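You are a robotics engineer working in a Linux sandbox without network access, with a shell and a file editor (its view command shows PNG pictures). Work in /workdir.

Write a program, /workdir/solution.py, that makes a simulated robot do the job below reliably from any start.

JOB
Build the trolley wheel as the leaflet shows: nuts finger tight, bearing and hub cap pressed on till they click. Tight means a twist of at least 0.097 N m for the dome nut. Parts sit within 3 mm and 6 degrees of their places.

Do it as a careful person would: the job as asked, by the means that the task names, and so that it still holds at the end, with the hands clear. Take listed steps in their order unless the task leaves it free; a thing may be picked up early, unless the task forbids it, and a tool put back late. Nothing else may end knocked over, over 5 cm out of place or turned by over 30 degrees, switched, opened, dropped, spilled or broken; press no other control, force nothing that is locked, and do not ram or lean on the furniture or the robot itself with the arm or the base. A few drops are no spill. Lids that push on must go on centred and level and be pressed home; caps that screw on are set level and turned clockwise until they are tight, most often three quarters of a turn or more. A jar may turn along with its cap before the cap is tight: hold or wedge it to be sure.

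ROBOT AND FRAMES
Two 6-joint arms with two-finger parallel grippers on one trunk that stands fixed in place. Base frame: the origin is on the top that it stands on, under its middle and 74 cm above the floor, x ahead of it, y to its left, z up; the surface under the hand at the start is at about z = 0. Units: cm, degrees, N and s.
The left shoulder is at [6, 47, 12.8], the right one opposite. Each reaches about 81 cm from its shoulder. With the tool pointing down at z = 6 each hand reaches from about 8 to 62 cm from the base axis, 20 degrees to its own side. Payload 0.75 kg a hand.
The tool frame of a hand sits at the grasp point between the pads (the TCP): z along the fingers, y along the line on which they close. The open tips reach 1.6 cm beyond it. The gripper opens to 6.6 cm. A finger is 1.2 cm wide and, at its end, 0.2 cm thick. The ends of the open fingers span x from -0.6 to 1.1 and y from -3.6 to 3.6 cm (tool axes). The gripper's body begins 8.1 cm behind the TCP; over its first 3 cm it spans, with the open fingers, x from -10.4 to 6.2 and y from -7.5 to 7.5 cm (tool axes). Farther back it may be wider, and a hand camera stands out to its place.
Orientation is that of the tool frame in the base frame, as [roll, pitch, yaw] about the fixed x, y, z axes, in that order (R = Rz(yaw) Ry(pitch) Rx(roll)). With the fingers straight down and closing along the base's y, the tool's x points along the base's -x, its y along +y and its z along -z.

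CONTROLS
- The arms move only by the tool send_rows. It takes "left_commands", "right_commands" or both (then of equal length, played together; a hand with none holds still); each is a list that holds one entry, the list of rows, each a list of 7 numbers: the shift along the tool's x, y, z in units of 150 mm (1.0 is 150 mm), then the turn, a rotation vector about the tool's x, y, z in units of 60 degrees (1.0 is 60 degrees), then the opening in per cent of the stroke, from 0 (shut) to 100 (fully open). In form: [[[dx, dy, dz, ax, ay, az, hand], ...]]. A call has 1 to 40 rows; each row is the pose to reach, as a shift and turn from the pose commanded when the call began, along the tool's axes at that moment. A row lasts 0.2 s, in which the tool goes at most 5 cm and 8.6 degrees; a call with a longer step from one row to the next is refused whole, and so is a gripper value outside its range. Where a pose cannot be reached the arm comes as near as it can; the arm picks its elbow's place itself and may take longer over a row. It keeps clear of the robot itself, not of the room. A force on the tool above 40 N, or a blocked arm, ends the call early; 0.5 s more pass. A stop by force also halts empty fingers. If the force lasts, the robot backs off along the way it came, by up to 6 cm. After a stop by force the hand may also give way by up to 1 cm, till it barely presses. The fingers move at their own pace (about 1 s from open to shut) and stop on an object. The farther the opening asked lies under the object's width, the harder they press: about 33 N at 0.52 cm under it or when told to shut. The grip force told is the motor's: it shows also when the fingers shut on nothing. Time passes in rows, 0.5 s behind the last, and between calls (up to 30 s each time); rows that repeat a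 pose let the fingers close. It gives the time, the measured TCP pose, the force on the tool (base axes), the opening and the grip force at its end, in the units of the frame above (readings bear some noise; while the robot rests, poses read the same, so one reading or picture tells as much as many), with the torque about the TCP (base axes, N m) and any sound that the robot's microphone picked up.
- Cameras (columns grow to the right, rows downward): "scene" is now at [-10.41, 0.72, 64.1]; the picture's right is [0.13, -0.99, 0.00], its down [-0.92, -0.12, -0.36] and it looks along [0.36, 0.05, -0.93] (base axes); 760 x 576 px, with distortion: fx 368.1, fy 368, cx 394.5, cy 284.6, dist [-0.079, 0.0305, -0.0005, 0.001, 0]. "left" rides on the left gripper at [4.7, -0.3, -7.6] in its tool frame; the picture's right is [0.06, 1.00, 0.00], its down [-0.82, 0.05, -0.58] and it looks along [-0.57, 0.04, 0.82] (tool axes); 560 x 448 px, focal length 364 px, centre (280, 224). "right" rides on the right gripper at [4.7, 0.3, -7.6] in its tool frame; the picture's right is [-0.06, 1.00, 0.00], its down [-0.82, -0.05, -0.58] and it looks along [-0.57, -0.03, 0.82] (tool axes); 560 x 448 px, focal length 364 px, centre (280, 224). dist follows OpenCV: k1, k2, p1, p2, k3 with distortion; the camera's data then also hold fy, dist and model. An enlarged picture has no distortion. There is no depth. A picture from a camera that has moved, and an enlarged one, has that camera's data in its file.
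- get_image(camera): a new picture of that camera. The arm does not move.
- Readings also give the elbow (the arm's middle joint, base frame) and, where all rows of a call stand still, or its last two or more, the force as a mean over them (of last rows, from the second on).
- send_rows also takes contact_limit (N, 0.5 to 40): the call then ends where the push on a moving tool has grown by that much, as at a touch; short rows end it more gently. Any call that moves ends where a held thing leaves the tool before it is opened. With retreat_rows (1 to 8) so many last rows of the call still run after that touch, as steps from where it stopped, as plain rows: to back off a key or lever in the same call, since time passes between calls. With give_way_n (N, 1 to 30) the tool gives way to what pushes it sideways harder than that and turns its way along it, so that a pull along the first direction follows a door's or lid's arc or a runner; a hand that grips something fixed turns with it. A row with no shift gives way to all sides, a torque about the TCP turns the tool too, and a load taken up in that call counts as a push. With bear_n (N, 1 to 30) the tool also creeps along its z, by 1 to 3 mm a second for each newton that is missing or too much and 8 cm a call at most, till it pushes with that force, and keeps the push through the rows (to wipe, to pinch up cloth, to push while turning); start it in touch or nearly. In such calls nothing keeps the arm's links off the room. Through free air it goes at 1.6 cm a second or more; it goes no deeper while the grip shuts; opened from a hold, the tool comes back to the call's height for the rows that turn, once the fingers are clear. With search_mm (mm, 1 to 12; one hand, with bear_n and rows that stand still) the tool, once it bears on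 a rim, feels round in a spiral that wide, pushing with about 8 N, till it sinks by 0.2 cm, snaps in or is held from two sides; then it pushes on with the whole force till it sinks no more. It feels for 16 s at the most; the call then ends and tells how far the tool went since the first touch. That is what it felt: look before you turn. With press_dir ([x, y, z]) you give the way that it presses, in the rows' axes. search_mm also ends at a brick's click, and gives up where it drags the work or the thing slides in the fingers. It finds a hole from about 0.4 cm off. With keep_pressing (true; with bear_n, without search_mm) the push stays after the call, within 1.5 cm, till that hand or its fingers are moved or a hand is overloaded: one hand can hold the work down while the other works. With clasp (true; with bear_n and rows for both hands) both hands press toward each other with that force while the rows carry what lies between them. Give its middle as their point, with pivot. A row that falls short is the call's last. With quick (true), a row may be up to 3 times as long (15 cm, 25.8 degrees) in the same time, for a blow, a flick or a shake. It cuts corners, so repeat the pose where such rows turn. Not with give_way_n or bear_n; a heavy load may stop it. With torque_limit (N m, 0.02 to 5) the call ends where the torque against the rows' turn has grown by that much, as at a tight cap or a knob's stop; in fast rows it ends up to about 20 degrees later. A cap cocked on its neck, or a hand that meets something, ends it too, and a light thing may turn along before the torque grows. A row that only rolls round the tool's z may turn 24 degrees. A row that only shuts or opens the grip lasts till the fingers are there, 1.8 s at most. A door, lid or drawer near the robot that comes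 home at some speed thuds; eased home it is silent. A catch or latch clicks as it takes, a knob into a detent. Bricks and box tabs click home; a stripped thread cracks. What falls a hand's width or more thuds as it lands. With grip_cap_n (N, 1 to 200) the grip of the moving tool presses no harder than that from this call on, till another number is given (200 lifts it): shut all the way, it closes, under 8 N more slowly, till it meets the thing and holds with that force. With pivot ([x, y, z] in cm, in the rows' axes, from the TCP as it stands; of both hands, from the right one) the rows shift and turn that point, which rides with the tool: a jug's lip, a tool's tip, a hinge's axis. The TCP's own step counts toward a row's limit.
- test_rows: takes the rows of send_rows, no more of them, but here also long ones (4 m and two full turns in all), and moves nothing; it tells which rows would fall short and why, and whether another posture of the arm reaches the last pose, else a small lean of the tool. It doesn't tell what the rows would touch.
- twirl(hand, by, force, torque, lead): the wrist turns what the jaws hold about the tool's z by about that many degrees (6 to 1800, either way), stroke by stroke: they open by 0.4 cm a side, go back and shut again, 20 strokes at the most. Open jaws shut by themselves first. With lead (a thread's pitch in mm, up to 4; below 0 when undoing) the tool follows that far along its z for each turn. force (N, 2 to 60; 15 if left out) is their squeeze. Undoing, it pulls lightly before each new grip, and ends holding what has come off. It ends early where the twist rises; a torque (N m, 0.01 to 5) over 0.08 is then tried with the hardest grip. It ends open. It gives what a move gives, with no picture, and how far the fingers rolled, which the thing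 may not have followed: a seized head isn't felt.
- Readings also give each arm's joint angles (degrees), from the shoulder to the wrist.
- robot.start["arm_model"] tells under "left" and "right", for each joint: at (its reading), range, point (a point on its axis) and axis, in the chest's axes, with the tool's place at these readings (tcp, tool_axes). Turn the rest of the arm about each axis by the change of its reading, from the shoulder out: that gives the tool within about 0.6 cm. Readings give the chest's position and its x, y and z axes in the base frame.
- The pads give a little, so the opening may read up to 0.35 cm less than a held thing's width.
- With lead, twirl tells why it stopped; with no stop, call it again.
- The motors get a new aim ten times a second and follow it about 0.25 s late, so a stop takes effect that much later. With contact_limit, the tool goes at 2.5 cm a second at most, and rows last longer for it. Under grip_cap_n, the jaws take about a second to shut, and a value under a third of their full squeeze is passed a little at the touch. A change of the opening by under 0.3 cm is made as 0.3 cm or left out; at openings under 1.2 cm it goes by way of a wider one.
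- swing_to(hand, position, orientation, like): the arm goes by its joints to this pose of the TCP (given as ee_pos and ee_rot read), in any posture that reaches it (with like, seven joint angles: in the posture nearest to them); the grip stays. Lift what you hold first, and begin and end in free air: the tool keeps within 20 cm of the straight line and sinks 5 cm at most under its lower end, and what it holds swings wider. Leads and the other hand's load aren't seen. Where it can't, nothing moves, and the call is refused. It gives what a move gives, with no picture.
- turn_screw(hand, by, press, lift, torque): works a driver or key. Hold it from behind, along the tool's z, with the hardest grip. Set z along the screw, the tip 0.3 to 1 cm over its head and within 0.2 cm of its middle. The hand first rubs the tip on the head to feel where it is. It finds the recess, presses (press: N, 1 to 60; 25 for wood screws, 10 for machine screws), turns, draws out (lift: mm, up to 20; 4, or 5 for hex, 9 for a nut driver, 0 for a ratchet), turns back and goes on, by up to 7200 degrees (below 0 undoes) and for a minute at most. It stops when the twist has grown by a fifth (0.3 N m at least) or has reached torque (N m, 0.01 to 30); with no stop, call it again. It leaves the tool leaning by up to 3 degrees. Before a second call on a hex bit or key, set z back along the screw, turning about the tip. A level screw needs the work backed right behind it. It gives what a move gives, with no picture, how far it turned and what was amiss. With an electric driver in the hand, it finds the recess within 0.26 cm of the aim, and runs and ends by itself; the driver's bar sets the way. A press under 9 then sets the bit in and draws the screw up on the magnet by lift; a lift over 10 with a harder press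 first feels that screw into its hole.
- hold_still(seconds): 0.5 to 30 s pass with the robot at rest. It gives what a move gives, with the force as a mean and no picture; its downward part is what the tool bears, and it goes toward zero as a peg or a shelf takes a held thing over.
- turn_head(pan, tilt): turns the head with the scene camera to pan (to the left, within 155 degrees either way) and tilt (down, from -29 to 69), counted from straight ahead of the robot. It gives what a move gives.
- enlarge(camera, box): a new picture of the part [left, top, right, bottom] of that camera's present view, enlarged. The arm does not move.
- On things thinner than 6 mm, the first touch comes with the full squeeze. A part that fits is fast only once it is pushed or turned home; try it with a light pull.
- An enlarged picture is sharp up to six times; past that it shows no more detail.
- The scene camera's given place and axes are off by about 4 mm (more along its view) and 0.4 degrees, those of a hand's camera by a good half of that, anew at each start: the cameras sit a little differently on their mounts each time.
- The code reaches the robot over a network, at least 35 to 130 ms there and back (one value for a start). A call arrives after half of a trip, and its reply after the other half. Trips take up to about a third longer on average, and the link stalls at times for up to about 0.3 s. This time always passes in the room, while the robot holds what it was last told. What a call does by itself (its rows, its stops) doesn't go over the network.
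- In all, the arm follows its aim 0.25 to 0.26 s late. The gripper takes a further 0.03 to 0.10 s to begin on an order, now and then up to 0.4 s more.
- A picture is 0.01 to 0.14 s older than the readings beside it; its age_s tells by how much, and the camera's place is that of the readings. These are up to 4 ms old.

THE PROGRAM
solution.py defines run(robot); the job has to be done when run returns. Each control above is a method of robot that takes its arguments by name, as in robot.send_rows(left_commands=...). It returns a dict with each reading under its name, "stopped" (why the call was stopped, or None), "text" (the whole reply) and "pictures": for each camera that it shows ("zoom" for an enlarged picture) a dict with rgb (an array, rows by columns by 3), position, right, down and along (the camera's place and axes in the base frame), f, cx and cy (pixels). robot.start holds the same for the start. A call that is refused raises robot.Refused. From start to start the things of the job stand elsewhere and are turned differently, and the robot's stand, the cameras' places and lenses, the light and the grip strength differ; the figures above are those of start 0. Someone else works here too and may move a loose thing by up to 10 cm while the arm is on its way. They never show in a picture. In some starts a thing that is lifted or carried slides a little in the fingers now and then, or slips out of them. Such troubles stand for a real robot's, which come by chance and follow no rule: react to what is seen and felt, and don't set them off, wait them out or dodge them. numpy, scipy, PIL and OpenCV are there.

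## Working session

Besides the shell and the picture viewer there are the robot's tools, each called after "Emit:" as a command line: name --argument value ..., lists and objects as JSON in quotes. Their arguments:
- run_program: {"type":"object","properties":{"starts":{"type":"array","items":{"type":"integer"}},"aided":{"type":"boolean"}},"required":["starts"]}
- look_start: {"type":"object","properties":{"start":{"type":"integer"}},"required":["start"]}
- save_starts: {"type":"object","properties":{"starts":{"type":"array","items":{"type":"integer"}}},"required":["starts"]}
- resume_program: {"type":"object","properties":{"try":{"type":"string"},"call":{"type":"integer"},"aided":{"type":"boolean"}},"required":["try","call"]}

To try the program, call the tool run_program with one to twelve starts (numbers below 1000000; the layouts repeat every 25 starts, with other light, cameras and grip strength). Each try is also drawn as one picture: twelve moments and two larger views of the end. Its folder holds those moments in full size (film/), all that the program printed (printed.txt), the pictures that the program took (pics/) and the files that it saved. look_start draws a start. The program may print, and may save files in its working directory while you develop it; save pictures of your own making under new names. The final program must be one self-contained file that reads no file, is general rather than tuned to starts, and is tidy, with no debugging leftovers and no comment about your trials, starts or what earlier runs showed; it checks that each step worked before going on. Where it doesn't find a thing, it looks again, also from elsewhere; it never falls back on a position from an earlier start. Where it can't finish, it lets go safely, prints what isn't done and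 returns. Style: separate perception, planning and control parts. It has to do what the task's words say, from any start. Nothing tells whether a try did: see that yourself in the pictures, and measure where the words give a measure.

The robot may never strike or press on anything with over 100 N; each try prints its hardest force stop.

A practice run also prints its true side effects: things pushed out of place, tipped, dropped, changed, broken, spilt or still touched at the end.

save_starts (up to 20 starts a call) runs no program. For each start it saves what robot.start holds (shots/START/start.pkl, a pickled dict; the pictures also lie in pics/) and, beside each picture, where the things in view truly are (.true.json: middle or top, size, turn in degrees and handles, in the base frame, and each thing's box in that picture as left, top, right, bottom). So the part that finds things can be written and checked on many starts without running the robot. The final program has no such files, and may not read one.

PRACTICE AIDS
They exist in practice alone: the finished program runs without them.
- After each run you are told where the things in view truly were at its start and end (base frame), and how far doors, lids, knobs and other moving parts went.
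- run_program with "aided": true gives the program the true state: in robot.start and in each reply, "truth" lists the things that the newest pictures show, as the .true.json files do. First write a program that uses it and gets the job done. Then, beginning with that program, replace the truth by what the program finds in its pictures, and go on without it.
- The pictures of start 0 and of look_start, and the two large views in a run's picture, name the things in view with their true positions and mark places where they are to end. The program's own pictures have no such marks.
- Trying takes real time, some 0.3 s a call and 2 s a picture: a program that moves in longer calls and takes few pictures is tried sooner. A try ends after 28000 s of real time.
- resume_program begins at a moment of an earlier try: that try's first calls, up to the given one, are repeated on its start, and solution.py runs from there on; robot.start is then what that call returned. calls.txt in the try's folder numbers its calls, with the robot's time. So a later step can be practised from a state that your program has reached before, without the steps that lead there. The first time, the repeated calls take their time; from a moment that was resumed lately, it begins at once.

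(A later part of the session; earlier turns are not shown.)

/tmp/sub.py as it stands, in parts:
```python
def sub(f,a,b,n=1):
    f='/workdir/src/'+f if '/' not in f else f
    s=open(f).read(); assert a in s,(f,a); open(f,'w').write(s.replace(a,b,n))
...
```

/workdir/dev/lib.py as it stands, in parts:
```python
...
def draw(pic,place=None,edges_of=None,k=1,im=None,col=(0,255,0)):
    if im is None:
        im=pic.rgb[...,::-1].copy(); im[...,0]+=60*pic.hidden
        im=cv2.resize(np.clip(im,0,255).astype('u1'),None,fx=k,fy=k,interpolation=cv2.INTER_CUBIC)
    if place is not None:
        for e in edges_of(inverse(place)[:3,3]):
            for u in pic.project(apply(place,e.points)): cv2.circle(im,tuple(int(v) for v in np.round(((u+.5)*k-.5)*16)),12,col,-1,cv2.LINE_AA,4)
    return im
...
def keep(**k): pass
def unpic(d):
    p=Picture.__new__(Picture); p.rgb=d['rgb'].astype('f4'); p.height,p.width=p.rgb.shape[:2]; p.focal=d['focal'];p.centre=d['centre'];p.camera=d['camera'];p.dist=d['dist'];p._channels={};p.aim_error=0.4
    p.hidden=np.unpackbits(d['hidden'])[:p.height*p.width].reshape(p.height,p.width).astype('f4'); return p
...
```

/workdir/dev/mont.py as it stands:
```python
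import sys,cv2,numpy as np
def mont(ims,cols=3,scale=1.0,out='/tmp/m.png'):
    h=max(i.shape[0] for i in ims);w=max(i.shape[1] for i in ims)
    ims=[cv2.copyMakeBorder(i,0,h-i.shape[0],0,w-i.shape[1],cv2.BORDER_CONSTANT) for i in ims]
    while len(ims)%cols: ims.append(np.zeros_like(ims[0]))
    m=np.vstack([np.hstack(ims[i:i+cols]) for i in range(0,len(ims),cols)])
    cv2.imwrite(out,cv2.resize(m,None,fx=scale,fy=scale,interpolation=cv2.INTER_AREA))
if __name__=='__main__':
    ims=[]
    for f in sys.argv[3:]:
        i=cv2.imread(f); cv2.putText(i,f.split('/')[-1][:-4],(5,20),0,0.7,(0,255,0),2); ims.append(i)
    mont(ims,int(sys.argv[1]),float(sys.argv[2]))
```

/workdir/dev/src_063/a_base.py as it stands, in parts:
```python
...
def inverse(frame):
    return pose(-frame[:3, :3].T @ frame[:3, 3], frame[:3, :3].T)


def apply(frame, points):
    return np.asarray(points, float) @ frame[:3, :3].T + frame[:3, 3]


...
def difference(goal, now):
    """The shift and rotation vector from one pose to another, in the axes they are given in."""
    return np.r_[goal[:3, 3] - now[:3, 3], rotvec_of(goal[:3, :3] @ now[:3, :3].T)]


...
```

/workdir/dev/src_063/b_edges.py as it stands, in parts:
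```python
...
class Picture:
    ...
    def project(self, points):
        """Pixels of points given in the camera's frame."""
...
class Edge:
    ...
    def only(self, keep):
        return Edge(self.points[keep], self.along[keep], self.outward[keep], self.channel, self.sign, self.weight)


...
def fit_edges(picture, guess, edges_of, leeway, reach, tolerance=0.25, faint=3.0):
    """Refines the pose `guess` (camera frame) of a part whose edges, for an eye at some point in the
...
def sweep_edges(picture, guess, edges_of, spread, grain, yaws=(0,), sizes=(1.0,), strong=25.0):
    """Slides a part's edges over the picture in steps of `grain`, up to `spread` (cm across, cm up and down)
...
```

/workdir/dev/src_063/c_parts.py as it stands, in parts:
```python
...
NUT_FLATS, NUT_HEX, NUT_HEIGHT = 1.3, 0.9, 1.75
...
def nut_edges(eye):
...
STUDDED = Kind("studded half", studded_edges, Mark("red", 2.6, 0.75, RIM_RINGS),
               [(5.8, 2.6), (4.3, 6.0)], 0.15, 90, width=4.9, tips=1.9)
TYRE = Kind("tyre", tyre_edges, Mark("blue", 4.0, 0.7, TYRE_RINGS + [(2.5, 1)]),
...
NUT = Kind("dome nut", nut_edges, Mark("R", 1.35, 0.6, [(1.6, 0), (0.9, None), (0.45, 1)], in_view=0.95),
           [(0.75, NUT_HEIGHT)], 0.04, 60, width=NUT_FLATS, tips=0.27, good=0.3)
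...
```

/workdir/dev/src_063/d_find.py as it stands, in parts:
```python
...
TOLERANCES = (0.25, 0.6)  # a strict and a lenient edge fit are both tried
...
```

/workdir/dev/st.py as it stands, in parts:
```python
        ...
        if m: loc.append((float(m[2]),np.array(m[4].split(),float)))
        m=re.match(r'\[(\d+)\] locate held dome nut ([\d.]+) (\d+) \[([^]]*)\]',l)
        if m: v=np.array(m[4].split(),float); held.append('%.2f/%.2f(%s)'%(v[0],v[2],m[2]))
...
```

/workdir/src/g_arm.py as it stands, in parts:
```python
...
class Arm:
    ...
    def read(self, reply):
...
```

```bash
cd /workdir && cat src/j_bench.py
```

```text
# ======================================================================================
# Planning: looking for parts, picking them up and setting them down
# ======================================================================================
PAD = 0.3            # the middle of the finger pads lies this far along the tool's x
TYRE_WALL = 7.42     # radius of the middle of the tyre's wall
CARRY = 8.0          # height of a carried part's underside
TYRE_SAG = 3.0       # how far the tyre's free side may hang down
RIGHTING = 38        # the pitch at which to grip a lying part, so that the hand clears the table once it stands
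LOOKOUTS = [(18, 23), (4, 22), (28, 38), (22, 14), (12, 36)]


def upright(frame, height=0.0):
    """A pose stood upright about the point at `height` on its axis."""
    return standing(apply(frame, height * UP) - height * UP, yaw_of(frame))


def nearest_yaw(yaw, wanted, symmetry):
    return wanted + wrap(yaw - wanted, symmetry) if symmetry else wanted


def grasp_of(kind, part, facing, pitch=0.0, side=0, short=0.0):
    """The tool's pose for gripping a part. The tyre is taken by its wall, on the tool's one `side`.
    Pitched fingers have their lowest corner near the part's middle, or stay `short` of it."""
    tool = pointing_down(part[:3, 3] + kind.tips * UP + short * np.sign(pitch) * direction(facing), facing, pitch)
    return tool @ pose([0.35 * np.sign(pitch) - PAD * (pitch != 0 or kind is not NUT), side * TYRE_WALL, -TIP])


def opening_for(kind):
    return min(FULL_OPENING, kind.width + (0.7 if kind is STUDDED else 1.5))


def carry_height(kind):
    return CARRY + kind.tips + TIP + (TYRE_SAG if kind is TYRE else 0.0)


class Load:
    """A part in a hand. `held` is its pose in the tool's frame, `gripped` was that when the fingers shut."""

    def __init__(self, arm, kind, held):
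        self.arm, self.kind, self.held, self.gripped = arm, kind, held, held

    @property
    def pose(self):
        return self.arm.tool @ self.held


class Bench:
    """What is known of the table, and the handling of the parts on it."""

    def __init__(self, robot):
        self.robot = robot
        self.arms = [Arm(robot, side) for side in ("left", "right")]
        self.fixtures = MAST_POSTS + [(*arm.shoulder[:2], *post) for arm in self.arms for post in BASE_POSTS]
        self.loose = {TYRE: 1, OUTER: 1, CAP: 1, BEARING: 1, TUBE: 1, NUT: 4}
        self.spots = {kind: [] for kind in self.loose}
        self.block = []           # cylinders round the block that the tube has been taken off
        self.wheel = None
        self.witness = None       # the arm that has measured the wheel's pose
        self.stage = STUDDED      # what the wheel looks like by now
        self.nuts = {}            # stud -> whether the nut on it is tight
        self.moved = False        # whether the wheel has been moved since its nuts were counted
        self.just_set_on = False  # whether the part on the hub has been neither pressed home nor pulled at
        self.load = None
        self.astray = None        # the kind and last place of a part that may have come to lie on the wheel
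        self.tried = []           # the poses chosen in this step, and in its failed attempts
        self.shunned = []

    # ---- room ----
    def arm_for(self, position):
        arm = min(self.arms, key=lambda arm: arm.reach(position))
        self.park(self.other(arm))
        return arm

    def other(self, arm):
        return self.arms[1 - self.arms.index(arm)]

    def park(self, arm):
        home = pointing_down(arm.shoulder * [1, 1, 0] + [24, 0, 22], 0)
        if np.linalg.norm(difference(home, arm.tool)[:3]) > 3:
            if arm.plan(arm.route(home, 16)) is None:
                arm.move(pointing_down(arm.tool[:3, 3] + 2 * UP, facing_of(arm.tool)))
            arm.travel(home, 16)

    def obstacles(self, leaving=None):
        """Cylinders round all that stands on the table, but for the part at `leaving`."""
        things = [(kind, spot) for kind, spots in self.spots.items() for spot in spots]
        if self.wheel is not None:
            things.append((self.stage, self.wheel[:3, 3]))
        return self.fixtures + self.block + [post for kind, spot in things for post in kind.posts_at(spot, 0.4)
                                             if leaving is None or flat_distance(spot, leaving) > 1.5]

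    def choose(self, arm, options, opening, height, rise=0.0, leaving=None):
        """The cheapest of the (cost, pose, ...) options that the hand can come down to from `rise` above,
        with some room to spare. A wrist that is twisted far or nearly straight costs more."""
        posts = self.obstacles(leaving)

        def cost(option):
            own_cost, tool = option[:2]
            twist = abs(wrap(facing_of(tool) - arm.bearing(tool[:3, 3])))
            failed = sum(np.abs(difference(tool, other) * [1, 1, 1, 8, 8, 8]).max() < 1.5 for other in self.shunned)
            awkward = twist / 90 + 100 * (twist > 165) + max(0.0, 20 - arm.chain.wrist_bend(tool)) / 4
            return own_cost + awkward + failed + crowding(tool, opening, posts)

        for option in sorted(options, key=cost)[:50]:
            goal = option[1]
            spare = [pose(0.6 * direction(angle) + z * UP) @ goal for z in (1.5, -0.3) for angle in (0, 90, 180, 270)]
            if arm.can_follow(arm.route(raised(goal, rise), height), opening, spare):
                note("chose", cost(option), goal[:3, 3], wrap(facing_of(goal) - arm.bearing(goal[:3, 3])), tilt_of(goal))
                self.tried.append(goal)
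                return option[1:]
        raise Failure("the %s hand has no room there" % arm.side)

    def free_spots(self, arm, kind, near):
        """(cost, place) for the nearest places where a part can be set down with room round it."""
        posts = self.obstacles()
        places = [place for place in TABLE if 5 < place[0] < 31 and abs(place[1]) < 47 and 24 < arm.reach(place) < 48
                  and flat_distance(place, MAST) > 21]
        costs = [flat_distance(place, near) / 10 + 2 * max(0.0, kind.posts[0][0] + 3.5 - clearance(place[None], posts))
                 for place in places]
        return [(costs[k], places[k]) for k in np.argsort(costs)[:60]]

    # ---- looking ----
    def view(self, arm, target, distance, twist=0.0, height=14.0, angle=20.0):
        """Takes an empty hand to where its camera has a good view of a point."""
        facing = arm.bearing(target) + twist
        views = [(abs(pitch) / 20 + abs(aside) / 45, arm.viewpoint(target, facing + aside, distance, pitch, angle))
                 for aside in range(-90, 91, 30) for pitch in (0, -15, 15, -30)]
        arm.travel(self.choose(arm, views, FULL_OPENING, height)[0], height, opening=FULL_OPENING)

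    def lookouts(self):
        """Yields picture takers that overlook the table: the scene camera, then the hands from several places."""
        for arm in self.arms:
            self.park(arm)
        yield lambda box=None: take_picture(self.robot, "scene", box)
        for x, y in LOOKOUTS:
            for arm in self.arms:
                target = np.array([x, y * np.sign(arm.shoulder[1]), 0])
                self.park(self.other(arm))
                try:
                    self.view(arm, target, 43, height=18)
                except Failure:
                    continue
                yield arm.look

    def take_stock(self, look, sought=None):
        """Adds the loose parts that a camera shows to those that are known. A tube that is sought may be lying."""
        wanted = {kind: count for kind, count in {**self.loose, LYING_TUBE: 2 * (sought is TUBE)}.items() if count}
        posts = self.fixtures + self.stage.posts_at(self.wheel[:3, 3], 0.0)
        for kind, spots in spot_parts(look, wanted, posts).items():
            known = self.spots[kind.stood_up]
            known += [new for new in spots if all(flat_distance(old, new) > max(2.5, kind.radius) for old in known)]

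    def survey(self):
        for look in self.lookouts():
            self.take_stock(look)
            if all(len(self.spots[kind]) >= count for kind, count in self.loose.items()):
                return

    def wheel_picture(self, arm, point, radius):
        """A picture round a point, with the nuts on the wheel and the part in the hand masked."""
        picture = arm.look_at(point, radius)
        for stud in self.nuts:
            picture.hide_part(NUT, self.wheel @ pose(STUD_PLACES[stud] + FLANGE_TOP * UP))
        if not self.loose[CAP]:
            picture.hide_part(CAP, raised(self.wheel, SEATS[CAP]))
        if self.load and self.load.arm is arm and not self.load.kind.large:
            picture.hide_part(self.load.kind, self.load.pose)
        return picture

    def sight(self, arm, kind, guess, spread, again=False):
        """Measures a standing part with the hand's camera, which also refines the arm's calibration.
        `again` says that the arm has just seen the same part from elsewhere."""
        radius = kind.radius if kind is TYRE else min(kind.radius, 6)
        picture = self.wheel_picture(arm, apply(guess, kind.height / 2 * UP), radius + spread)
        fit = locate(picture, kind, guess, spread, 6.0 if kind.large else 0.3)
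        if fit is None:
            return None
        if kind in LOOKALIKES:
            other, margin = LOOKALIKES[kind]
            rival = locate(picture, other, fit.pose, 0.8, 2.0 if kind.large else 0.3)
            if rival and rival.share + margin > fit.share:
                return None
        flat = bool(kind.large and kind.symmetry)
        level = min((0.0, kind.level), key=lambda level: abs(fit.pose[2, 3] - level) + 0.6 * abs(guess[2, 3] - level))
        depth_error = 0.003 if flat else 0.03 if kind.stood_up in (NUT, TUBE) else 0.008
        level_fits = arm.calibration.learn(arm.angles, fit.place, level, depth_error, flat, again)
        camera = arm.tool @ arm.calibration.mount()
        seen = camera @ fit.place
        if level_fits and not kind.large:
            top = along_rays(apply(seen, kind.height * UP), camera[:3, 3], level + kind.height)
            seen[:3, 3] = top - kind.height * UP
        return seen

    def sight_wheel(self, arm, spread=3.0, again=False):
        """Measures the wheel, where it was last or else anywhere in the hand's view."""
        before, seen = self.wheel, self.sight(arm, self.stage, self.wheel, spread, again)
        if seen is None:
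            points = [point for _, point in marks_in(arm.look(), self.stage.mark)]
            for point in sorted(points, key=lambda point: flat_distance(point, before[:3, 3])):
                self.wheel = standing(point * [1, 1, 0], yaw_of(self.wheel))
                seen = self.sight(arm, self.stage, self.wheel, 3.0)
                if seen is not None:
                    break
            else:
                raise WheelLost("the wheel is not where it was")
        place, yaw = upright(seen, self.stage.mark.height)[:3, 3], nearest_yaw(yaw_of(seen), yaw_of(before), 90)
        self.wheel, self.witness = standing(place, yaw), arm
        self.moved |= flat_distance(place, before[:3, 3]) > 4 or abs(yaw - yaw_of(before)) > 15

    def look_over_wheel(self, arm):
        self.park(self.other(arm))
        self.view(arm, apply(self.wheel, 3 * UP), 24)
        self.sight_wheel(arm)

    def find_wheel(self):
        """Looks for the wheel all over the table."""
        yaw, self.moved = 0.0 if self.wheel is None else yaw_of(self.wheel), True
        for look in self.lookouts():
            spots = spot_parts(look, {self.stage: 2}, self.fixtures)[self.stage]
            for spot in sorted(spots, key=lambda spot: abs(spot[1])):
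                self.wheel = standing(spot, yaw)
                arm = self.arm_for(spot)
                try:
                    self.view(arm, spot + 3 * UP, 26, height=18)
                    return self.sight_wheel(arm, 4.0)
                except Failure:
                    continue
        raise Failure("the %s was not found" % self.stage.name)

    def calibrate(self, arm):
        """Two views of the wheel from different sides tell how the arm's readings are off."""
        self.park(self.other(arm))
        for distance, twist in ((24, 0), (20, 45 * np.sign(arm.shoulder[1]))):
            self.view(arm, apply(self.wheel, 3 * UP), distance, twist, 18)
            self.sight_wheel(arm, again=twist != 0)

    def inspect_spots(self, kind):
        """Takes a close look at the places where a kind of part was seen, till one is there."""
        while self.spots[kind]:
            spot = max(self.spots[kind], key=lambda spot: np.hypot(spot[0], spot[1]))
            arm = self.arm_for(spot)
            self.spots[kind] = [other for other in self.spots[kind] if other is not spot]
            try:
                self.view(arm, spot + kind.height / 2 * UP, 17 + kind.radius)
            except Failure:
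                continue
            for shape in SHAPES.get(kind, [kind]):
                part = self.sight(arm, shape, standing(spot * [1, 1, not shape.lies]), 4.0)
                if part is not None:
                    self.spots[kind] = ([part[:3, 3]] + self.spots[kind])[:self.loose[kind]]
                    return arm, shape, upright(part)
        return None

    def find(self, kind):
        """Gives the arm that has just seen a loose part, the kind as which it stands or lies there, and its pose."""
        found, lookouts = self.inspect_spots(kind), self.lookouts()
        while found is None:
            look = next(lookouts, None)
            if look is None:
                raise Failure("no %s was found" % kind.name)
            self.take_stock(look, kind)
            found = self.inspect_spots(kind)
        return found

    # ---- handling ----
    def grasps(self, arm, kind, part):
        """(cost, pose, facing, pitch, side, short) for the ways to grip a part. Beside the robot's own body the
        hand may have to come down short of it."""
        facings = all_round = arm.bearing(part[:3, 3]) + np.arange(0, 360, 20)
        if kind.lies:
            facings = yaw_of(part) + np.array([0, 180])
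        elif kind is NUT:
            facings = yaw_of(part) + np.arange(0, 360, 60)
        elif kind is STUDDED:
            facings = yaw_of(part) + np.arange(45, 360, 90)
        ways = [(3 * (pitch != 0) + abs(pitch) / 30, facing, pitch, 0)
                for facing in facings for pitch in ((0,) if kind.large else (0, -15, 15, -30, 30))]
        if kind.lies:
            ways += [(-3, yaw_of(part) + turned, RIGHTING, 0) for turned in range(0, 360, kind.symmetry)]
        if kind is LYING_NUT:
            ways += [(4 + abs(pitch) / 30, facing + 90, pitch, 0) for facing in facings for pitch in (0, -15, 15)]
        if kind.stood_up in (NUT, BEARING, CAP) and clearance(part[None, :3, 3], self.fixtures) < 5:
            ways += [(6 - abs(pitch) / 30, facing, pitch, 1.5) for facing in all_round for pitch in (-35, -20, 20, 35)]
        side = int(np.sign(arm.shoulder[1])) if kind is TYRE else 0
        return [(cost, grasp_of(kind, part, facing, pitch, side, short), facing, pitch, side, short)
                for cost, facing, pitch, short in ways]

    def grab(self, arm, kind, part):
        """Grips a part that the arm has seen, and lifts it a little."""
        opening, rise = opening_for(kind), max(3.5, kind.height - kind.tips + 2)
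        options = self.grasps(arm, kind, part)
        grasp, facing, pitch, side, short = self.choose(arm, options, opening, 11, rise, part[:3, 3])
        arm.travel(raised(grasp, rise), 11, opening=FULL_OPENING if kind.large else opening + 1.0)
        seen = self.sight(arm, kind, part, 1.0, again=True)
        if seen is None or flat_distance(seen[:3, 3], part[:3, 3]) > 1.0:
            raise Failure("the %s is no longer where it was" % kind.name)
        if kind is not TYRE:
            yaw = nearest_yaw(yaw_of(seen), yaw_of(part), kind.symmetry)
            facing += yaw - yaw_of(part)
            part = standing(seen[:3, 3], yaw if kind.large or kind is LYING_NUT else facing)
        grasp = grasp_of(kind, part, facing, pitch, side, short)
        arm.grip(opening)
        arm.settle(raised(grasp, rise - 2.5) if kind.large else grasp, 0.1 if kind.large else 0.06, 1.0)
        if kind.large:
            arm.move(grasp, 0.5)
        elif short:
            arm.creep(grasp_of(kind, part, facing, pitch))
        held = inverse(arm.tool) @ part
        held[1, 3] = -side * TYRE_WALL
        arm.grip(0)
        note("grabbed", kind.name, held[:3, 3], arm.width)
        if not arm.holds(kind.width):
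            raise Failure("the fingers missed the %s" % kind.name)
        if kind is TUBE and part[2, 3] > TUBE.level / 2:
            self.block = [(*part[:2, 3], radius, -5.0, top) for radius, top in BLOCK_POSTS]
        if pitch == RIGHTING:
            kind, held = kind.stood_up, held @ pose([-kind.stood_up.height / 2, 0, kind.height / 2], turn_y(90))
        self.load = Load(arm, kind, held)
        if kind is not STUDDED:
            spots = self.spots[kind.stood_up]
            spots[:] = [spot for spot in spots if flat_distance(spot, part[:3, 3]) > 1.5]
        if short:
            arm.back_off(4)
        else:
            arm.lift(1.0 if kind is STUDDED else 3.0, 0.5, free=False)
        return self.load

    def release(self, rise):
        arm, kind, self.load = self.load.arm, self.load.kind, None
        arm.grip(opening_for(kind) if kind.large else kind.width + 0.9)
        arm.lift(rise, free=False)

    def set_down(self, part, height):
        """Carries the load at a height to the pose `part` on the table, lowers it till it stands, and lets go."""
        arm, kind, tool = self.load.arm, self.load.kind, part @ inverse(self.load.held)
        arm.travel(raised(tool, 1.0 if kind is STUDDED else 1.0 + kind.height - kind.tips), height)
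        arm.lower(raised(tool, -0.1), 12)
        self.release(kind.height - kind.tips + 2)

    def set_aside(self):
        """Sets the load down at a free place; a lying one so that it can be stood up from there. The hand
        goes across the arm's direction for a steep pitch, which would else straighten the wrist."""
        arm, kind, tool = self.load.arm, self.load.kind, inverse(self.load.held)
        twists = (-120, -90, -60, 60, 90, 120) if kind.lies or tilt_of(tool) > RIGHTING else range(-60, 61, 30)
        posts, options = self.obstacles(), []
        for cost, spot in self.free_spots(arm, kind, self.load.pose[:3, 3]):
            for twist in twists:
                part = standing(spot, arm.bearing(spot) + twist - (0 if kind.lies else facing_of(tool)))
                next_grip = kind.lies * crowding(grasp_of(kind, part, yaw_of(part), RIGHTING), opening_for(kind), posts)
                options.append((cost + next_grip, part @ tool, part))
        _, part = self.choose(arm, options, opening_for(kind), carry_height(kind), 1.0)
        self.set_down(part, carry_height(kind))
        self.spots[kind.stood_up].append(part[:3, 3])

    def fetch(self, kind):
        """Picks up a part with the hand upright. One that lies or is hemmed in is first stood at a free place."""
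        for _ in range(8):
            load = self.grab(*self.find(kind))
            if load.kind is kind and tilt_of(load.held) < 8:
                return load
            self.set_aside()
        raise Failure("the %s cannot be taken with the hand upright" % kind.name)

    def find_fallen(self, arm, kind, point):
        """The pose of a part that has fallen near a point. None if it lies flat on the table or shows from no side."""
        for twist in (0, 100, -100):
            self.view(arm, point, 22 + 1.5 * kind.radius, twist, 18)
            part = locate_askew(arm.look_at(point, kind.radius + 8.0), kind, point, 8.0)
            note("true", [(t["centre"], t["tilt"]) for t in self.robot.truth or [] if kind.name.split()[0] in t["name"]], self.wheel[:2, 3], yaw_of(self.wheel))
            if part is None:
                continue
            highest = part[2, 3] + kind.radius * np.linalg.norm(part[:2, 2])
            if highest > 1.2 or flat_distance(part[:3, 3], self.wheel[:3, 3]) < 5:
                return part
            self.spots[kind] = [part[:3, 3] * [1, 1, 0]]
            break
        return None

    def askew_grasps(self, kind, part, opening):
        """(cost, pose to come from, pose) for the ways to grip a leaning part clear of the boss and the studs.
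        The hand leans along with a large part, and takes a small one by the ends of the line that it leans about."""
        posts = self.obstacles(self.wheel[:3, 3]) + [(*apply(self.wheel, place)[:2], radius + 1.5 * kind.large, 0, top)
                                                     for place, radius, top in WHEEL_POSTS]
        frame = part if kind.large else raised(upright(part, kind.height / 2), -0.6 * np.linalg.norm(part[:2, 2]))
        grasps = [(abs(pitch) / 5, frame @ grasp_of(kind, np.eye(4), facing, pitch, side))
                  for facing in range(0, 360, 15) for pitch in ((0, -20, 20) if kind.large else (0,))
                  for side in ((-1, 1) if kind is TYRE else (0,))]
        return [(cost + tilt_of(grasp) / 8 + 20 * abs(grasp[:3, 1] @ part[:3, 2]) + 2 * crowding(grasp, opening, posts),
                 grasp @ pose(-5 * UP), grasp) for cost, grasp in grasps]

    def retrieve(self, kind, near):
        """Picks up a part that has come to lie on the wheel or to lean on something, and sets it aside."""
        point = np.r_[(near if kind.large else self.wheel[:3, 3])[:2], self.stage.mark.height]
        arm, opening = self.arm_for(point), opening_for(kind) if kind.large else kind.width + 0.6
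        part = self.find_fallen(arm, kind, point)
        if part is None:
            return
        above, grasp = self.choose(arm, self.askew_grasps(kind, part, opening), FULL_OPENING, 18, 0, self.wheel[:3, 3])
        arm.travel(above, 18, opening=FULL_OPENING)
        seen = locate_askew(arm.look_at(part[:3, 3], kind.radius + 1.0), kind, part[:3, 3], 1.0)
        if seen is not None:
            grasp, part = (pose((seen - part)[:3, 3]) @ each for each in (grasp, part))
        arm.grip(opening)
        arm.settle(grasp @ pose((kind.tips - kind.height - 0.5) * UP), 0.1, 1.0, 3)
        arm.lower(grasp, 8)
        if arm.tool[2, 3] - grasp[2, 3] < kind.height - kind.tips:
            arm.grip(0)
        note("retrieved", difference(arm.tool, grasp), arm.width)
        if not arm.holds(kind.width):
            raise Failure("the fingers missed the %s" % kind.name)
        self.load = Load(arm, kind, inverse(arm.tool) @ part)
        arm.lift(3.0, 0.5, free=False)
        self.set_aside()

    def miss_load(self):
        """Gives up a load that has left the fingers. One lost over its seat on the hub is sought there first."""
        kind, place, self.load = self.load.kind, self.load.pose[:3, 3], None
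        if kind in SEATS and flat_distance(place, self.wheel[:3, 3]) < 3:
            self.loose[kind] = 0
        else:
            self.astray = kind, place

    def clear_hands(self):
        """Sets down what is still held and parks the hands."""
        reply = self.robot.hold_still(seconds=0.5)
        for arm in self.arms:
            arm.read(reply)
        if self.load and not self.load.arm.holds(self.load.kind.width):
            self.miss_load()
        for arm in self.arms:
            if self.load is None or self.load.arm is not arm:
                arm.grip(min(FULL_OPENING, arm.width + 0.8))
            if arm.tool[2, 3] < 13:
                arm.back_off(4)
        if self.load:
            self.park(self.other(self.load.arm))
            if self.load.kind is STUDDED:
                self.set_down(self.wheel, 0.0)
            else:
                self.set_aside()
        for arm in self.arms:
            self.park(arm)
```

```bash
cd /workdir && cat > /tmp/e.py <<'E'
import sys; sys.path.insert(0,'dev')
from sub import sub, subdef
sub('src/c_parts.py','0.15, 90, width=4.9, tips=1.9)','0.15, 90, width=5.15, tips=1.9)')
sub('src/j_bench.py','(0.7 if kind is STUDDED else 1.5)','(0.45 if kind is STUDDED else 1.5)')
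E
python3 /tmp/e.py; grep -n "\.width" src/*.py | grep -v "arm.width\|self.width\|picture.width" | cut -c1-150; cat dev/lib.py; sed -n 70,100p src/c_parts.py; sed -n 95,241p src/b_edges.py
```

```text
src/j_bench.py:29:    return min(FULL_OPENING, kind.width + (0.45 if kind is STUDDED else 1.5))
src/j_bench.py:312:        if not arm.holds(kind.width):
src/j_bench.py:330:        arm.grip(opening_for(kind) if kind.large else kind.width + 0.9)
src/j_bench.py:394:        arm, opening = self.arm_for(point), opening_for(kind) if kind.large else kind.width + 0.6
src/j_bench.py:409:        if not arm.holds(kind.width):
src/j_bench.py:428:        if self.load and not self.load.arm.holds(self.load.kind.width):
src/k_build.py:122:            if fit is None or not arm.holds(kind.width):
src/k_build.py:196:        arm.grip(OUTER.width + 1.0)
src/k_build.py:212:        if fit is None or not arm.holds(load.kind.width):
src/k_build.py:308:        if not arm.holds(NUT.width):
src/k_build.py:374:        if not arm.holds(NUT.width):
src/k_build.py:436:        arm.grip(TUBE.width + 0.9)
src/k_build.py:467:        tool = raised(self.hover(arm, (BOSS_TOP + 1.3) * UP, facings, 0.1, FINGERTIPS, BEARING.width + 0.45), -1.35)
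src/k_build.py:472:        if not arm.holds(BEARING.width):
import glob,pickle,sys
for _f in sorted(glob.glob('/workdir/src/[a-y]_*.py')): exec(compile(open(_f).read(),_f,'exec'))
sys.path.insert(0,'/workdir/dev')
from mont import mont
np.set_printoptions(precision=2,suppress=True,linewidth=170)
def draw(pic,place=None,edges_of=None,k=1,im=None,col=(0,255,0)):
    if im is None:
        im=pic.rgb[...,::-1].copy(); im[...,0]+=60*pic.hidden
        im=cv2.resize(np.clip(im,0,255).astype('u1'),None,fx=k,fy=k,interpolation=cv2.INTER_CUBIC)
    if place is not None:
        for e in edges_of(inverse(place)[:3,3]):
            for u in pic.project(apply(place,e.points)): cv2.circle(im,tuple(int(v) for v in np.round(((u+.5)*k-.5)*16)),12,col,-1,cv2.LINE_AA,4)
    return im
def toolpose(r,h): return pose(r[h+'_ee_pos'],Rotation.from_euler('xyz',r[h+'_ee_rot'],degrees=True).as_matrix())
def plot(x,y,c=None,title='',W=560,H=150,line=True):
    x,y=np.asarray(x,float),np.asarray(y,float); im=np.full((H,W,3),255,'u1'); lo,hi=y.min(),y.max()+1e-6
    px=45+(x-x.min())/(np.ptp(x)+1e-9)*(W-55); py=H-10-(y-lo)/(hi-lo)*(H-22)
    for v in np.linspace(lo,hi,4):
        yy=int(H-10-(v-lo)/(hi-lo)*(H-22)); cv2.line(im,(45,yy),(W,yy),(220,220,220)); cv2.putText(im,f'{v:.2f}',(0,yy+4),0,.4,(0,0,0))
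    if line: cv2.polylines(im,[np.c_[px,py].astype('i4')],False,(150,150,150))
    for i in range(len(x)): cv2.circle(im,(int(px[i]),int(py[i])),3,(0,0,0) if c is None else c[i],-1)
    cv2.putText(im,title+f' [{x.min():.1f}..{x.max():.1f}]',(60,10),0,.4,(0,100,0)); return im
def note(*a): pass
def keep(**k): pass
def unpic(d):
    p=Picture.__new__(Picture); p.rgb=d['rgb'].astype('f4'); p.height,p.width=p.rgb.shape[:2]; p.focal=d['focal'];p.centre=d['centre'];p.camera=d['camera'];p.dist=d['dist'];p._channels={};p.aim_error=0.4
    p.hidden=np.unpackbits(d['hidden'])[:p.height*p.width].reshape(p.height,p.width).astype('f4'); return p
def kept(run):
    f=open(glob.glob(f'/workdir/runs/{run}*')[0]+'/keep.pkl','rb'); K=[]
    while f.peek(1): K+=pickle.load(f)
    for k in K:
        if 'pic' in k: k['pic']=unpic(k['pic'])
    return K
    out = spokes(40)[:20] @ np.array([across, np.cross(ray, across), ray])
    return Edge(centre + DOME_RADIUS * out, np.cross(ray, out), out, "log", 0, 0.5)


def nut_edges(eye):
    corners = [NUT_FLATS / np.sqrt(3) * direction(60 * k) for k in range(7)]
    faces = [direction(60 * k + 30) for k in range(6)]
    shown = [face @ eye > NUT_FLATS / 2 + 0.05 * eye[2] for face in faces]
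    edges = [dome_outline(eye, DOME_CENTRE, UP)]
    for k, face in enumerate(faces):
        top = segment(corners[k] + NUT_HEX * UP, corners[k + 1] + NUT_HEX * UP, face, "grey", -1, 8)
        ray = (eye - top.points) / np.linalg.norm(eye - top.points, axis=1, keepdims=True)
        beside_dome = np.linalg.norm(np.cross(DOME_CENTRE - top.points, ray), axis=1) > DOME_RADIUS + 0.02
        edges.append(top.only(beside_dome | shown[k]))
        if shown[k]:
            edges.append(segment(corners[k], corners[k + 1], face, "log", 0, 8))
        if shown[k] or shown[k - 1]:
            edges.append(segment(corners[k] + 0.1 * UP, corners[k] + 0.85 * UP, np.cross(UP, eye), "log", 0, 4, 0.5))
    return edges


def nut_top_edges(eye):
    """The corners and the dome of a nut whose flats are covered or mirror what is round them."""
    return [edge.only(edge.points[:, 2] >= NUT_HEX) for edge in nut_edges(eye)]


BEARING_WIDTH, BEARING_HEIGHT = 2.6, 0.8


def bearing_edges(eye):
    top = BEARING_HEIGHT * UP


class Edge:
    """Points along an edge of a part. `sign` tells whether `channel` rises (1) or falls (-1)
    towards `outward`; 0 takes either."""

    def __init__(self, points, along, outward, channel, sign, weight=1.0):
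        self.points, self.along, self.outward = points, along, outward
        self.channel, self.sign, self.weight = channel, sign, weight

    def only(self, keep):
        return Edge(self.points[keep], self.along[keep], self.outward[keep], self.channel, self.sign, self.weight)


def circle(centre, radius, channel, sign, count=32, weight=1.0):
    out = spokes(count)
    return Edge(np.asarray(centre) + radius * out, np.cross(UP, out), out, channel, sign, weight)


def outline(eye, profile, channel, sign, count=96, weight=1.0):
    """The silhouette of a turned part with a convex (radius, height) profile, seen from `eye`."""
    out = spokes(count)
    radius, height = np.asarray(profile, float).T
    slope = (radius - (out @ eye)[:, None]) / np.maximum(eye[2] - height, 0.1)
    pick = slope.argmax(1)
    points = out * radius[pick, None] + UP * height[pick, None]
    return Edge(points, np.cross(UP, out), out, channel, sign, weight)


def segment(start, end, outward, channel, sign, count=8, weight=1.0):
    start, end = np.asarray(start, float), np.asarray(end, float)
    share = ((np.arange(count) + 0.5) / count)[:, None]
    along = (end - start) / np.linalg.norm(end - start)
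    return Edge(start + share * (end - start), np.tile(along, (count, 1)), np.tile(outward, (count, 1)),
                channel, sign, weight)


def edge_in_picture(picture, place, edge):
    """The pixels of an edge's points, and the outward normals there."""
    if not len(edge.points):
        return np.zeros((0, 2)), np.zeros((0, 2))
    pixels = picture.project(apply(place, edge.points))
    along = picture.project(apply(place, edge.points + 0.01 * edge.along)) - pixels
    outward = picture.project(apply(place, edge.points + 0.01 * edge.outward)) - pixels
    normal = along[:, ::-1] * [1, -1] / (np.linalg.norm(along, axis=1, keepdims=True) + 1e-9)
    return pixels, normal * np.sign((normal * outward).sum(1, keepdims=True))


def match_edge(picture, place, edge, reach):
    """Looks across an edge, `reach` pixels each way, for where the picture has it.
    Gives the points in view, their pixels as found, the normals and the edge's contrast there."""
    pixels, normal = edge_in_picture(picture, place, edge)
    offsets = np.arange(-reach - 1.0, reach + 1.01, 0.5)
    line = pixels[:, None] + offsets[:, None] * normal[:, None]
    side = normal[:, None, ::-1] * [1, -1]
    image = picture.channel(edge.channel)
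    values = (sample(image, line - side) + sample(image, line) + sample(image, line + side)) / 3
    rise = values[:, 2:] - values[:, :-2]
    rise = rise * edge.sign if edge.sign else np.abs(rise)
    peak = (rise[:, 1:-1] >= rise[:, 2:]) & (rise[:, 1:-1] >= rise[:, :-2])
    merit = np.where(peak, rise[:, 1:-1], 0) * (1 - 0.5 * (offsets[2:-2] / (reach + 0.5)) ** 2)
    best = merit.argmax(1) + 1
    rows = np.arange(len(best))
    before, top, after = rise[rows, best - 1], rise[rows, best], rise[rows, best + 1]
    shift = offsets[best + 1] + 0.25 * np.clip((before - after) / np.minimum(before - 2 * top + after, -1e-6), -2, 2)
    found = pixels + shift[:, None] * normal
    seen = picture.shows(pixels, 2) & picture.shows(found, 2)
    contrast = np.where(merit.max(1) > 0, top, 0)
    return edge.points[seen], found[seen], normal[seen], contrast[seen]


class Fit:
    """A part as fitted in a picture: `place` is its pose in the camera's frame, `share` the part
    of its edge points in view that were found, `count` their number."""

    def __init__(self, picture, place, share, count):
        self.picture, self.place, self.share, self.count = picture, place, share, count

    @property
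    def pose(self):
        return self.picture.camera @ self.place


def fit_edges(picture, guess, edges_of, leeway, reach, tolerance=0.25, faint=3.0):
    """Refines the pose `guess` (camera frame) of a part whose edges, for an eye at some point in the
    part's frame, are given by `edges_of`. `leeway` is how far the guess may be off along and about
    the part's axes (cm, degrees); `reach` is how far edges are first sought (cm), and those that lie beyond
    the share `tolerance` of that count less."""
    leeway = np.r_[leeway[:3], np.radians(leeway[3:])]
    scale = picture.focal[0] / np.linalg.norm(guess[:3, 3])
    reaches = [max(2.0, reach * scale)]
    while reaches[-1] > 2.0:
        reaches.append(max(2.0, reaches[-1] * 0.6))
    step, share, count = np.zeros(6), 0.0, 0
    for pixels in [reaches[0]] + reaches + [2.0]:
        place = guess @ nudge(step)
        edges = [edge for edge in edges_of(inverse(place)[:3, 3]) if len(edge.points)]
        matches = [match_edge(picture, place, edge, round(pixels)) for edge in edges]
        if sum(len(match[0]) for match in matches) < 12:
            return Fit(picture, place, 0.0, 0)
        points, found, normal, contrast = (np.concatenate(column) for column in zip(*matches))
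        trust = np.concatenate([edge.weight * np.clip(match[3] / (3 * faint), 0, 1) * (match[3] > faint)
                                for edge, match in zip(edges, matches)])

        def misses(at):
            return ((picture.project(apply(guess @ nudge(at), points)) - found) * normal).sum(1)

        for _ in range(4):
            miss = misses(step)
            slope = np.stack([(misses(step + 1e-4 * axis) - miss) / 1e-4 for axis in np.eye(6)], 1)
            weight = trust / (1 + (miss / max(0.5, tolerance * (pixels - 2) + 0.5)) ** 2) ** 2 / (0.5 * pixels) ** 2
            step = step - np.linalg.solve(slope.T @ (weight[:, None] * slope) + np.diag(leeway ** -2),
                                          slope.T @ (weight * miss) + step / leeway ** 2)
        good = (np.abs(misses(step)) < 1.0) & (contrast > faint)
        share, count = float(good.mean()), int(good.sum())
    return Fit(picture, guess @ nudge(step), share, count)


def sweep_edges(picture, guess, edges_of, spread, grain, yaws=(0,), sizes=(1.0,), strong=25.0):
    """Slides a part's edges over the picture in steps of `grain`, up to `spread` (cm across, cm up and down)
    from the pose `guess` (camera frame), at several yaws and distances. Gives the poses found, the best first."""
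    scale = picture.focal[0] / guess[2, 3]
    stride = max(1, round(grain * scale))
    shifts = np.arange(-int(max(spread) * scale / stride), int(max(spread) * scale / stride) + 1) * stride
    allowed = np.outer(np.abs(shifts) <= spread[1] * scale, np.abs(shifts) <= spread[0] * scale)
    slopes, results = {}, []
    for yaw in yaws:
        for size in sizes:
            place = pose(guess[:3, 3] / size, guess[:3, :3] @ turn_z(yaw))
            total, weights = np.zeros((len(shifts),) * 2, np.float32), 1e-9
            for edge in edges_of(inverse(place)[:3, 3]):
                if edge.channel not in slopes:
                    slopes[edge.channel] = picture.slopes(edge.channel, stride, shifts[-1] + 1)
                for pixel, normal in zip(*edge_in_picture(picture, place, edge)):
                    column, row = np.round(pixel).astype(int) + 1
                    if 0 < column <= picture.width and 0 < row <= picture.height:
                        window = slopes[edge.channel][row::stride, column::stride][:len(shifts), :len(shifts)]
                        rise, skew = window @ normal, np.abs(window @ [normal[1], -normal[0]])
                        rise = (rise * edge.sign if edge.sign else np.abs(rise)) - skew
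                        total += edge.weight * np.clip(rise / strong, 0, 1) ** 0.5
                    weights += edge.weight
            row, column = np.unravel_index(np.where(allowed, total, -1).argmax(), total.shape)
            moved = place[:3, 3] + np.r_[[shifts[column], shifts[row]] / picture.focal * place[2, 3], 0]
            results.append((total[row, column] / weights, pose(moved, place[:3, :3])))
    return [place for _, place in sorted(results, key=lambda result: -result[0])]
```

```bash
cd /workdir && cat > /tmp/hn.py <<'E'
exec(open('dev/lib.py').read())
import os
runs=[r.split('/')[1] for r in sorted(glob.glob('runs/058_*')+glob.glob('runs/063_*')+glob.glob('runs/064_*')+glob.glob('runs/059_*'))]
out=[]
for r in runs:
    if not os.path.exists(f'runs/{r}/keep.pkl'): continue
    f=open(f'runs/{r}/keep.pkl','rb')
    while f.peek(1):
        for k in pickle.load(f):
            if k.get('tag')=='held dome nut':
                k['run']=r; k['pic']['rgb']=cv2.imencode('.png',k['pic']['rgb'])[1]; out.append(k)
print(len(out)); pickle.dump(out,open('/tmp/hn.pkl','wb'))
ims=[]
for k in out:
    d=difference(inverse(k['guess'])@k['pic']['camera']@k['place'],np.eye(4))[:3]
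    if np.linalg.norm(d)>0.25 and len(ims)<12:
        p=unpic(dict(k['pic'],rgb=cv2.imdecode(k['pic']['rgb'],1)))
        im=draw(p,k['place'],nut_top_edges,col=(0,0,255)); im=draw(p,inverse(p.camera)@k['guess'],nut_top_edges,im=im)
        u=p.project(apply(inverse(p.camera)@k['guess'],np.array([[0,0,1.0]])))[0].astype(int)
        im=im[max(0,u[1]-130):u[1]+130,max(0,u[0]-150):u[0]+150]; cv2.putText(im,k['run'][:3]+k['run'][-4:],(5,15),0,.5,(255,255,0)); ims.append(cv2.resize(im,(375,325)))
cv2.imwrite('/tmp/m.png',np.vstack([np.hstack(ims[i:i+4]) for i in (0,4,8)]))
E
python3 /tmp/hn.py
```

```text
847
```

View /tmp/m.png

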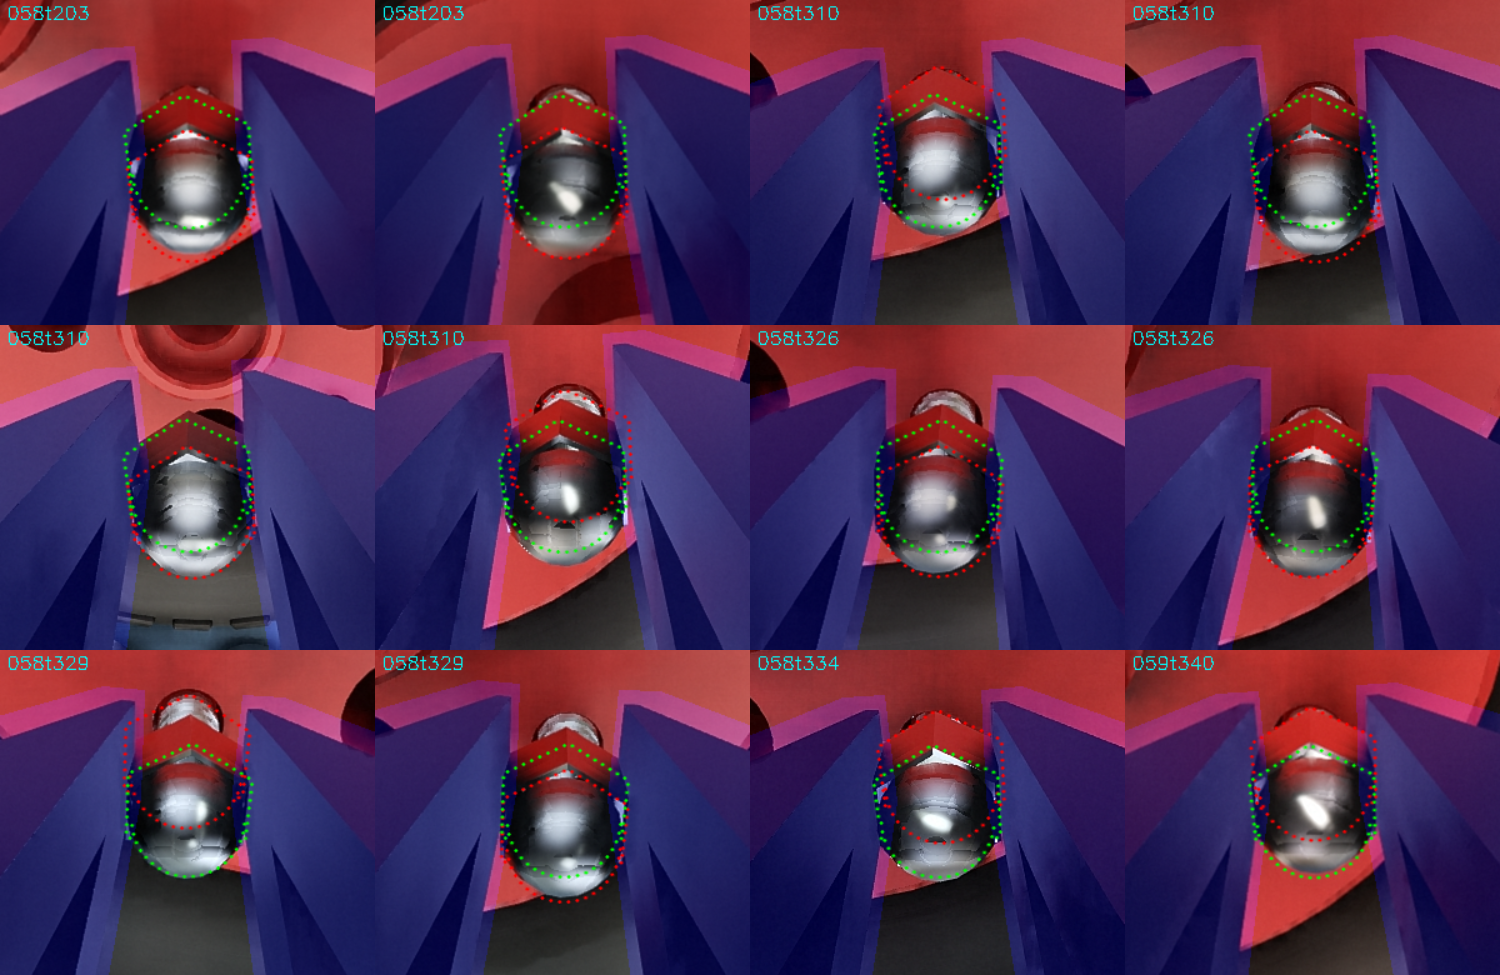

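```bash
cd /workdir && cat > /tmp/hn2.py <<'E'
exec(open('dev/lib.py').read())
K=pickle.load(open('/tmp/hn.pkl','rb'))
def rims(eye): return [e.only((e.points[:,2]>=NUT_HEX)|(e.points[:,2]==0)) for e in nut_edges(eye)]
def variant(p,guess,edges,unswept):
    leeway=(0.2,0.02,0.05,0.2,0.2,0.1)
    place=inverse(p.camera)@guess
    starts=sweep_edges(p,place,edges,(0.06,0.6),NUT.grain/2)
    if unswept: starts+=sweep_edges(p,place,edges,(0.06,0.2),NUT.grain/2)
    fits=[fit_edges(p,s,edges,leeway,2.5*NUT.grain,t) for s in starts for t in TOLERANCES]
    f=max(fits,key=lambda f:f.count)
    return np.r_[difference(inverse(guess)@f.pose,np.eye(4))[:3],f.share,f.count],f.place
def job(k):
    p=unpic(dict(k['pic'],rgb=cv2.imdecode(k['pic']['rgb'],1)))
    return [variant(p,k['guess'],*v) for v in ((nut_top_edges,0),(nut_top_edges,1),(rims,0),(rims,1),(nut_edges,1))]
from multiprocessing import Pool
with Pool(2) as P: R=P.map(job,K,20)
pickle.dump(R,open('/tmp/hn2.pkl','wb'))
A=np.array([[v[0] for v in r] for r in R])
s=A[:,:,0]*0.78+A[:,:,2]*0.62
for v in range(5):
    print(v,'neg',(s[:,v]<-0.2).sum(),'pos',(s[:,v]>0.22).sum(),'sd',s[np.abs(s[:,v])<0.2,v].std().round(3),'share pct',np.percentile(A[:,v,3],[0,1,5,50]),'count',np.percentile(A[:,v,4],[0,1,5,50]), 'dev from median', np.percentile(np.abs(s[:,v]-np.median(s,1)),[90,97,99,100]))
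E
time python3 /tmp/hn2.py
```

```text
0 neg 16 pos 17 sd 0.063 share pct [0.26 0.36 0.42 0.69] count [ 6.    9.46 11.   18.  ] dev from median [0.01 0.04 0.38 0.56]
1 neg 5 pos 14 sd 0.063 share pct [0.33 0.36 0.44 0.69] count [ 9. 10. 12. 18.] dev from median [0.01 0.03 0.07 0.44]
2 neg 0 pos 18 sd 0.062 share pct [0.28 0.4  0.51 0.72] count [11.   15.46 20.   28.  ] dev from median [0.   0.   0.01 0.4 ]
3 neg 0 pos 15 sd 0.062 share pct [0.28 0.41 0.51 0.72] count [11. 16. 20. 28.] dev from median [0.   0.   0.01 0.4 ]
4 neg 0 pos 15 sd 0.062 share pct [0.35 0.44 0.5  0.72] count [15. 19. 22. 31.] dev from median [0.   0.   0.01 0.38]
real	2m41.917s
user	5m12.713s
sys	0m4.347s
```

```bash
cd /workdir && cat > /tmp/hn3.py <<'E'
exec(open('/tmp/hn2.py').read().split('def job')[0])
R=pickle.load(open('/tmp/hn2.pkl','rb'))
def job(k):
    p=unpic(dict(k['pic'],rgb=cv2.imdecode(k['pic']['rgb'],1)))
    return variant(p,k['guess'],nut_edges,0)
from multiprocessing import Pool
with Pool(2) as P: R5=P.map(job,K,20)
R=[r+[x] for r,x in zip(R,R5)]
A=np.array([[v[0] for v in r] for r in R])
s=A[:,:,0]*0.78+A[:,:,2]*0.62
v=5; print(v,'neg',(s[:,v]<-0.2).sum(),'pos',(s[:,v]>0.22).sum(),'share pct',np.percentile(A[:,v,3],[0,1,5,50]),'count',np.percentile(A[:,v,4],[0,1,5,50]))
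ims=[]
for i in np.nonzero(np.ptp(s[:,2:],axis=1)>0.06)[0]:
    k=K[i]; print(k['run'],s[i],A[i,:,4])
    p=unpic(dict(k['pic'],rgb=cv2.imdecode(k['pic']['rgb'],1)))
    im=draw(p,R[i][5][1],nut_top_edges,col=(0,255,255)); im=draw(p,R[i][4][1],nut_top_edges,im=im)
    u=p.project(apply(inverse(p.camera)@k['guess'],np.array([[0,0,1.0]])))[0].astype(int)
    im=im[max(0,u[1]-130):u[1]+130,max(0,u[0]-150):u[0]+150]; cv2.putText(im,k['run'][:3]+k['run'][-4:],(5,15),0,.5,(255,255,0)); ims.append(cv2.resize(im,(375,325)))
ims=(ims+[ims[0]*0]*8)[:8]
cv2.imwrite('/tmp/m.png',np.vstack([np.hstack(ims[i:i+4]) for i in (0,4)]))
E
python3 /tmp/hn3.py
```

```text
5 neg 0 pos 18 share pct [0.28 0.43 0.5  0.72] count [13. 18. 22. 31.]
063_start355 [ 0.04  0.04  0.38  0.38 -0.02 -0.02] [10. 10. 18. 18. 22. 22.]
063_start357 [-0.05 -0.05  0.33 -0.05  0.33  0.33] [16. 16. 23. 24. 25. 25.]
063_start357 [-0.11 -0.11  0.29  0.29 -0.11  0.29] [12. 12. 16. 16. 19. 16.]
064_start176 [0.22 0.22 0.54 0.13 0.13 0.54] [ 9.  9. 12. 22. 22. 13.]
```

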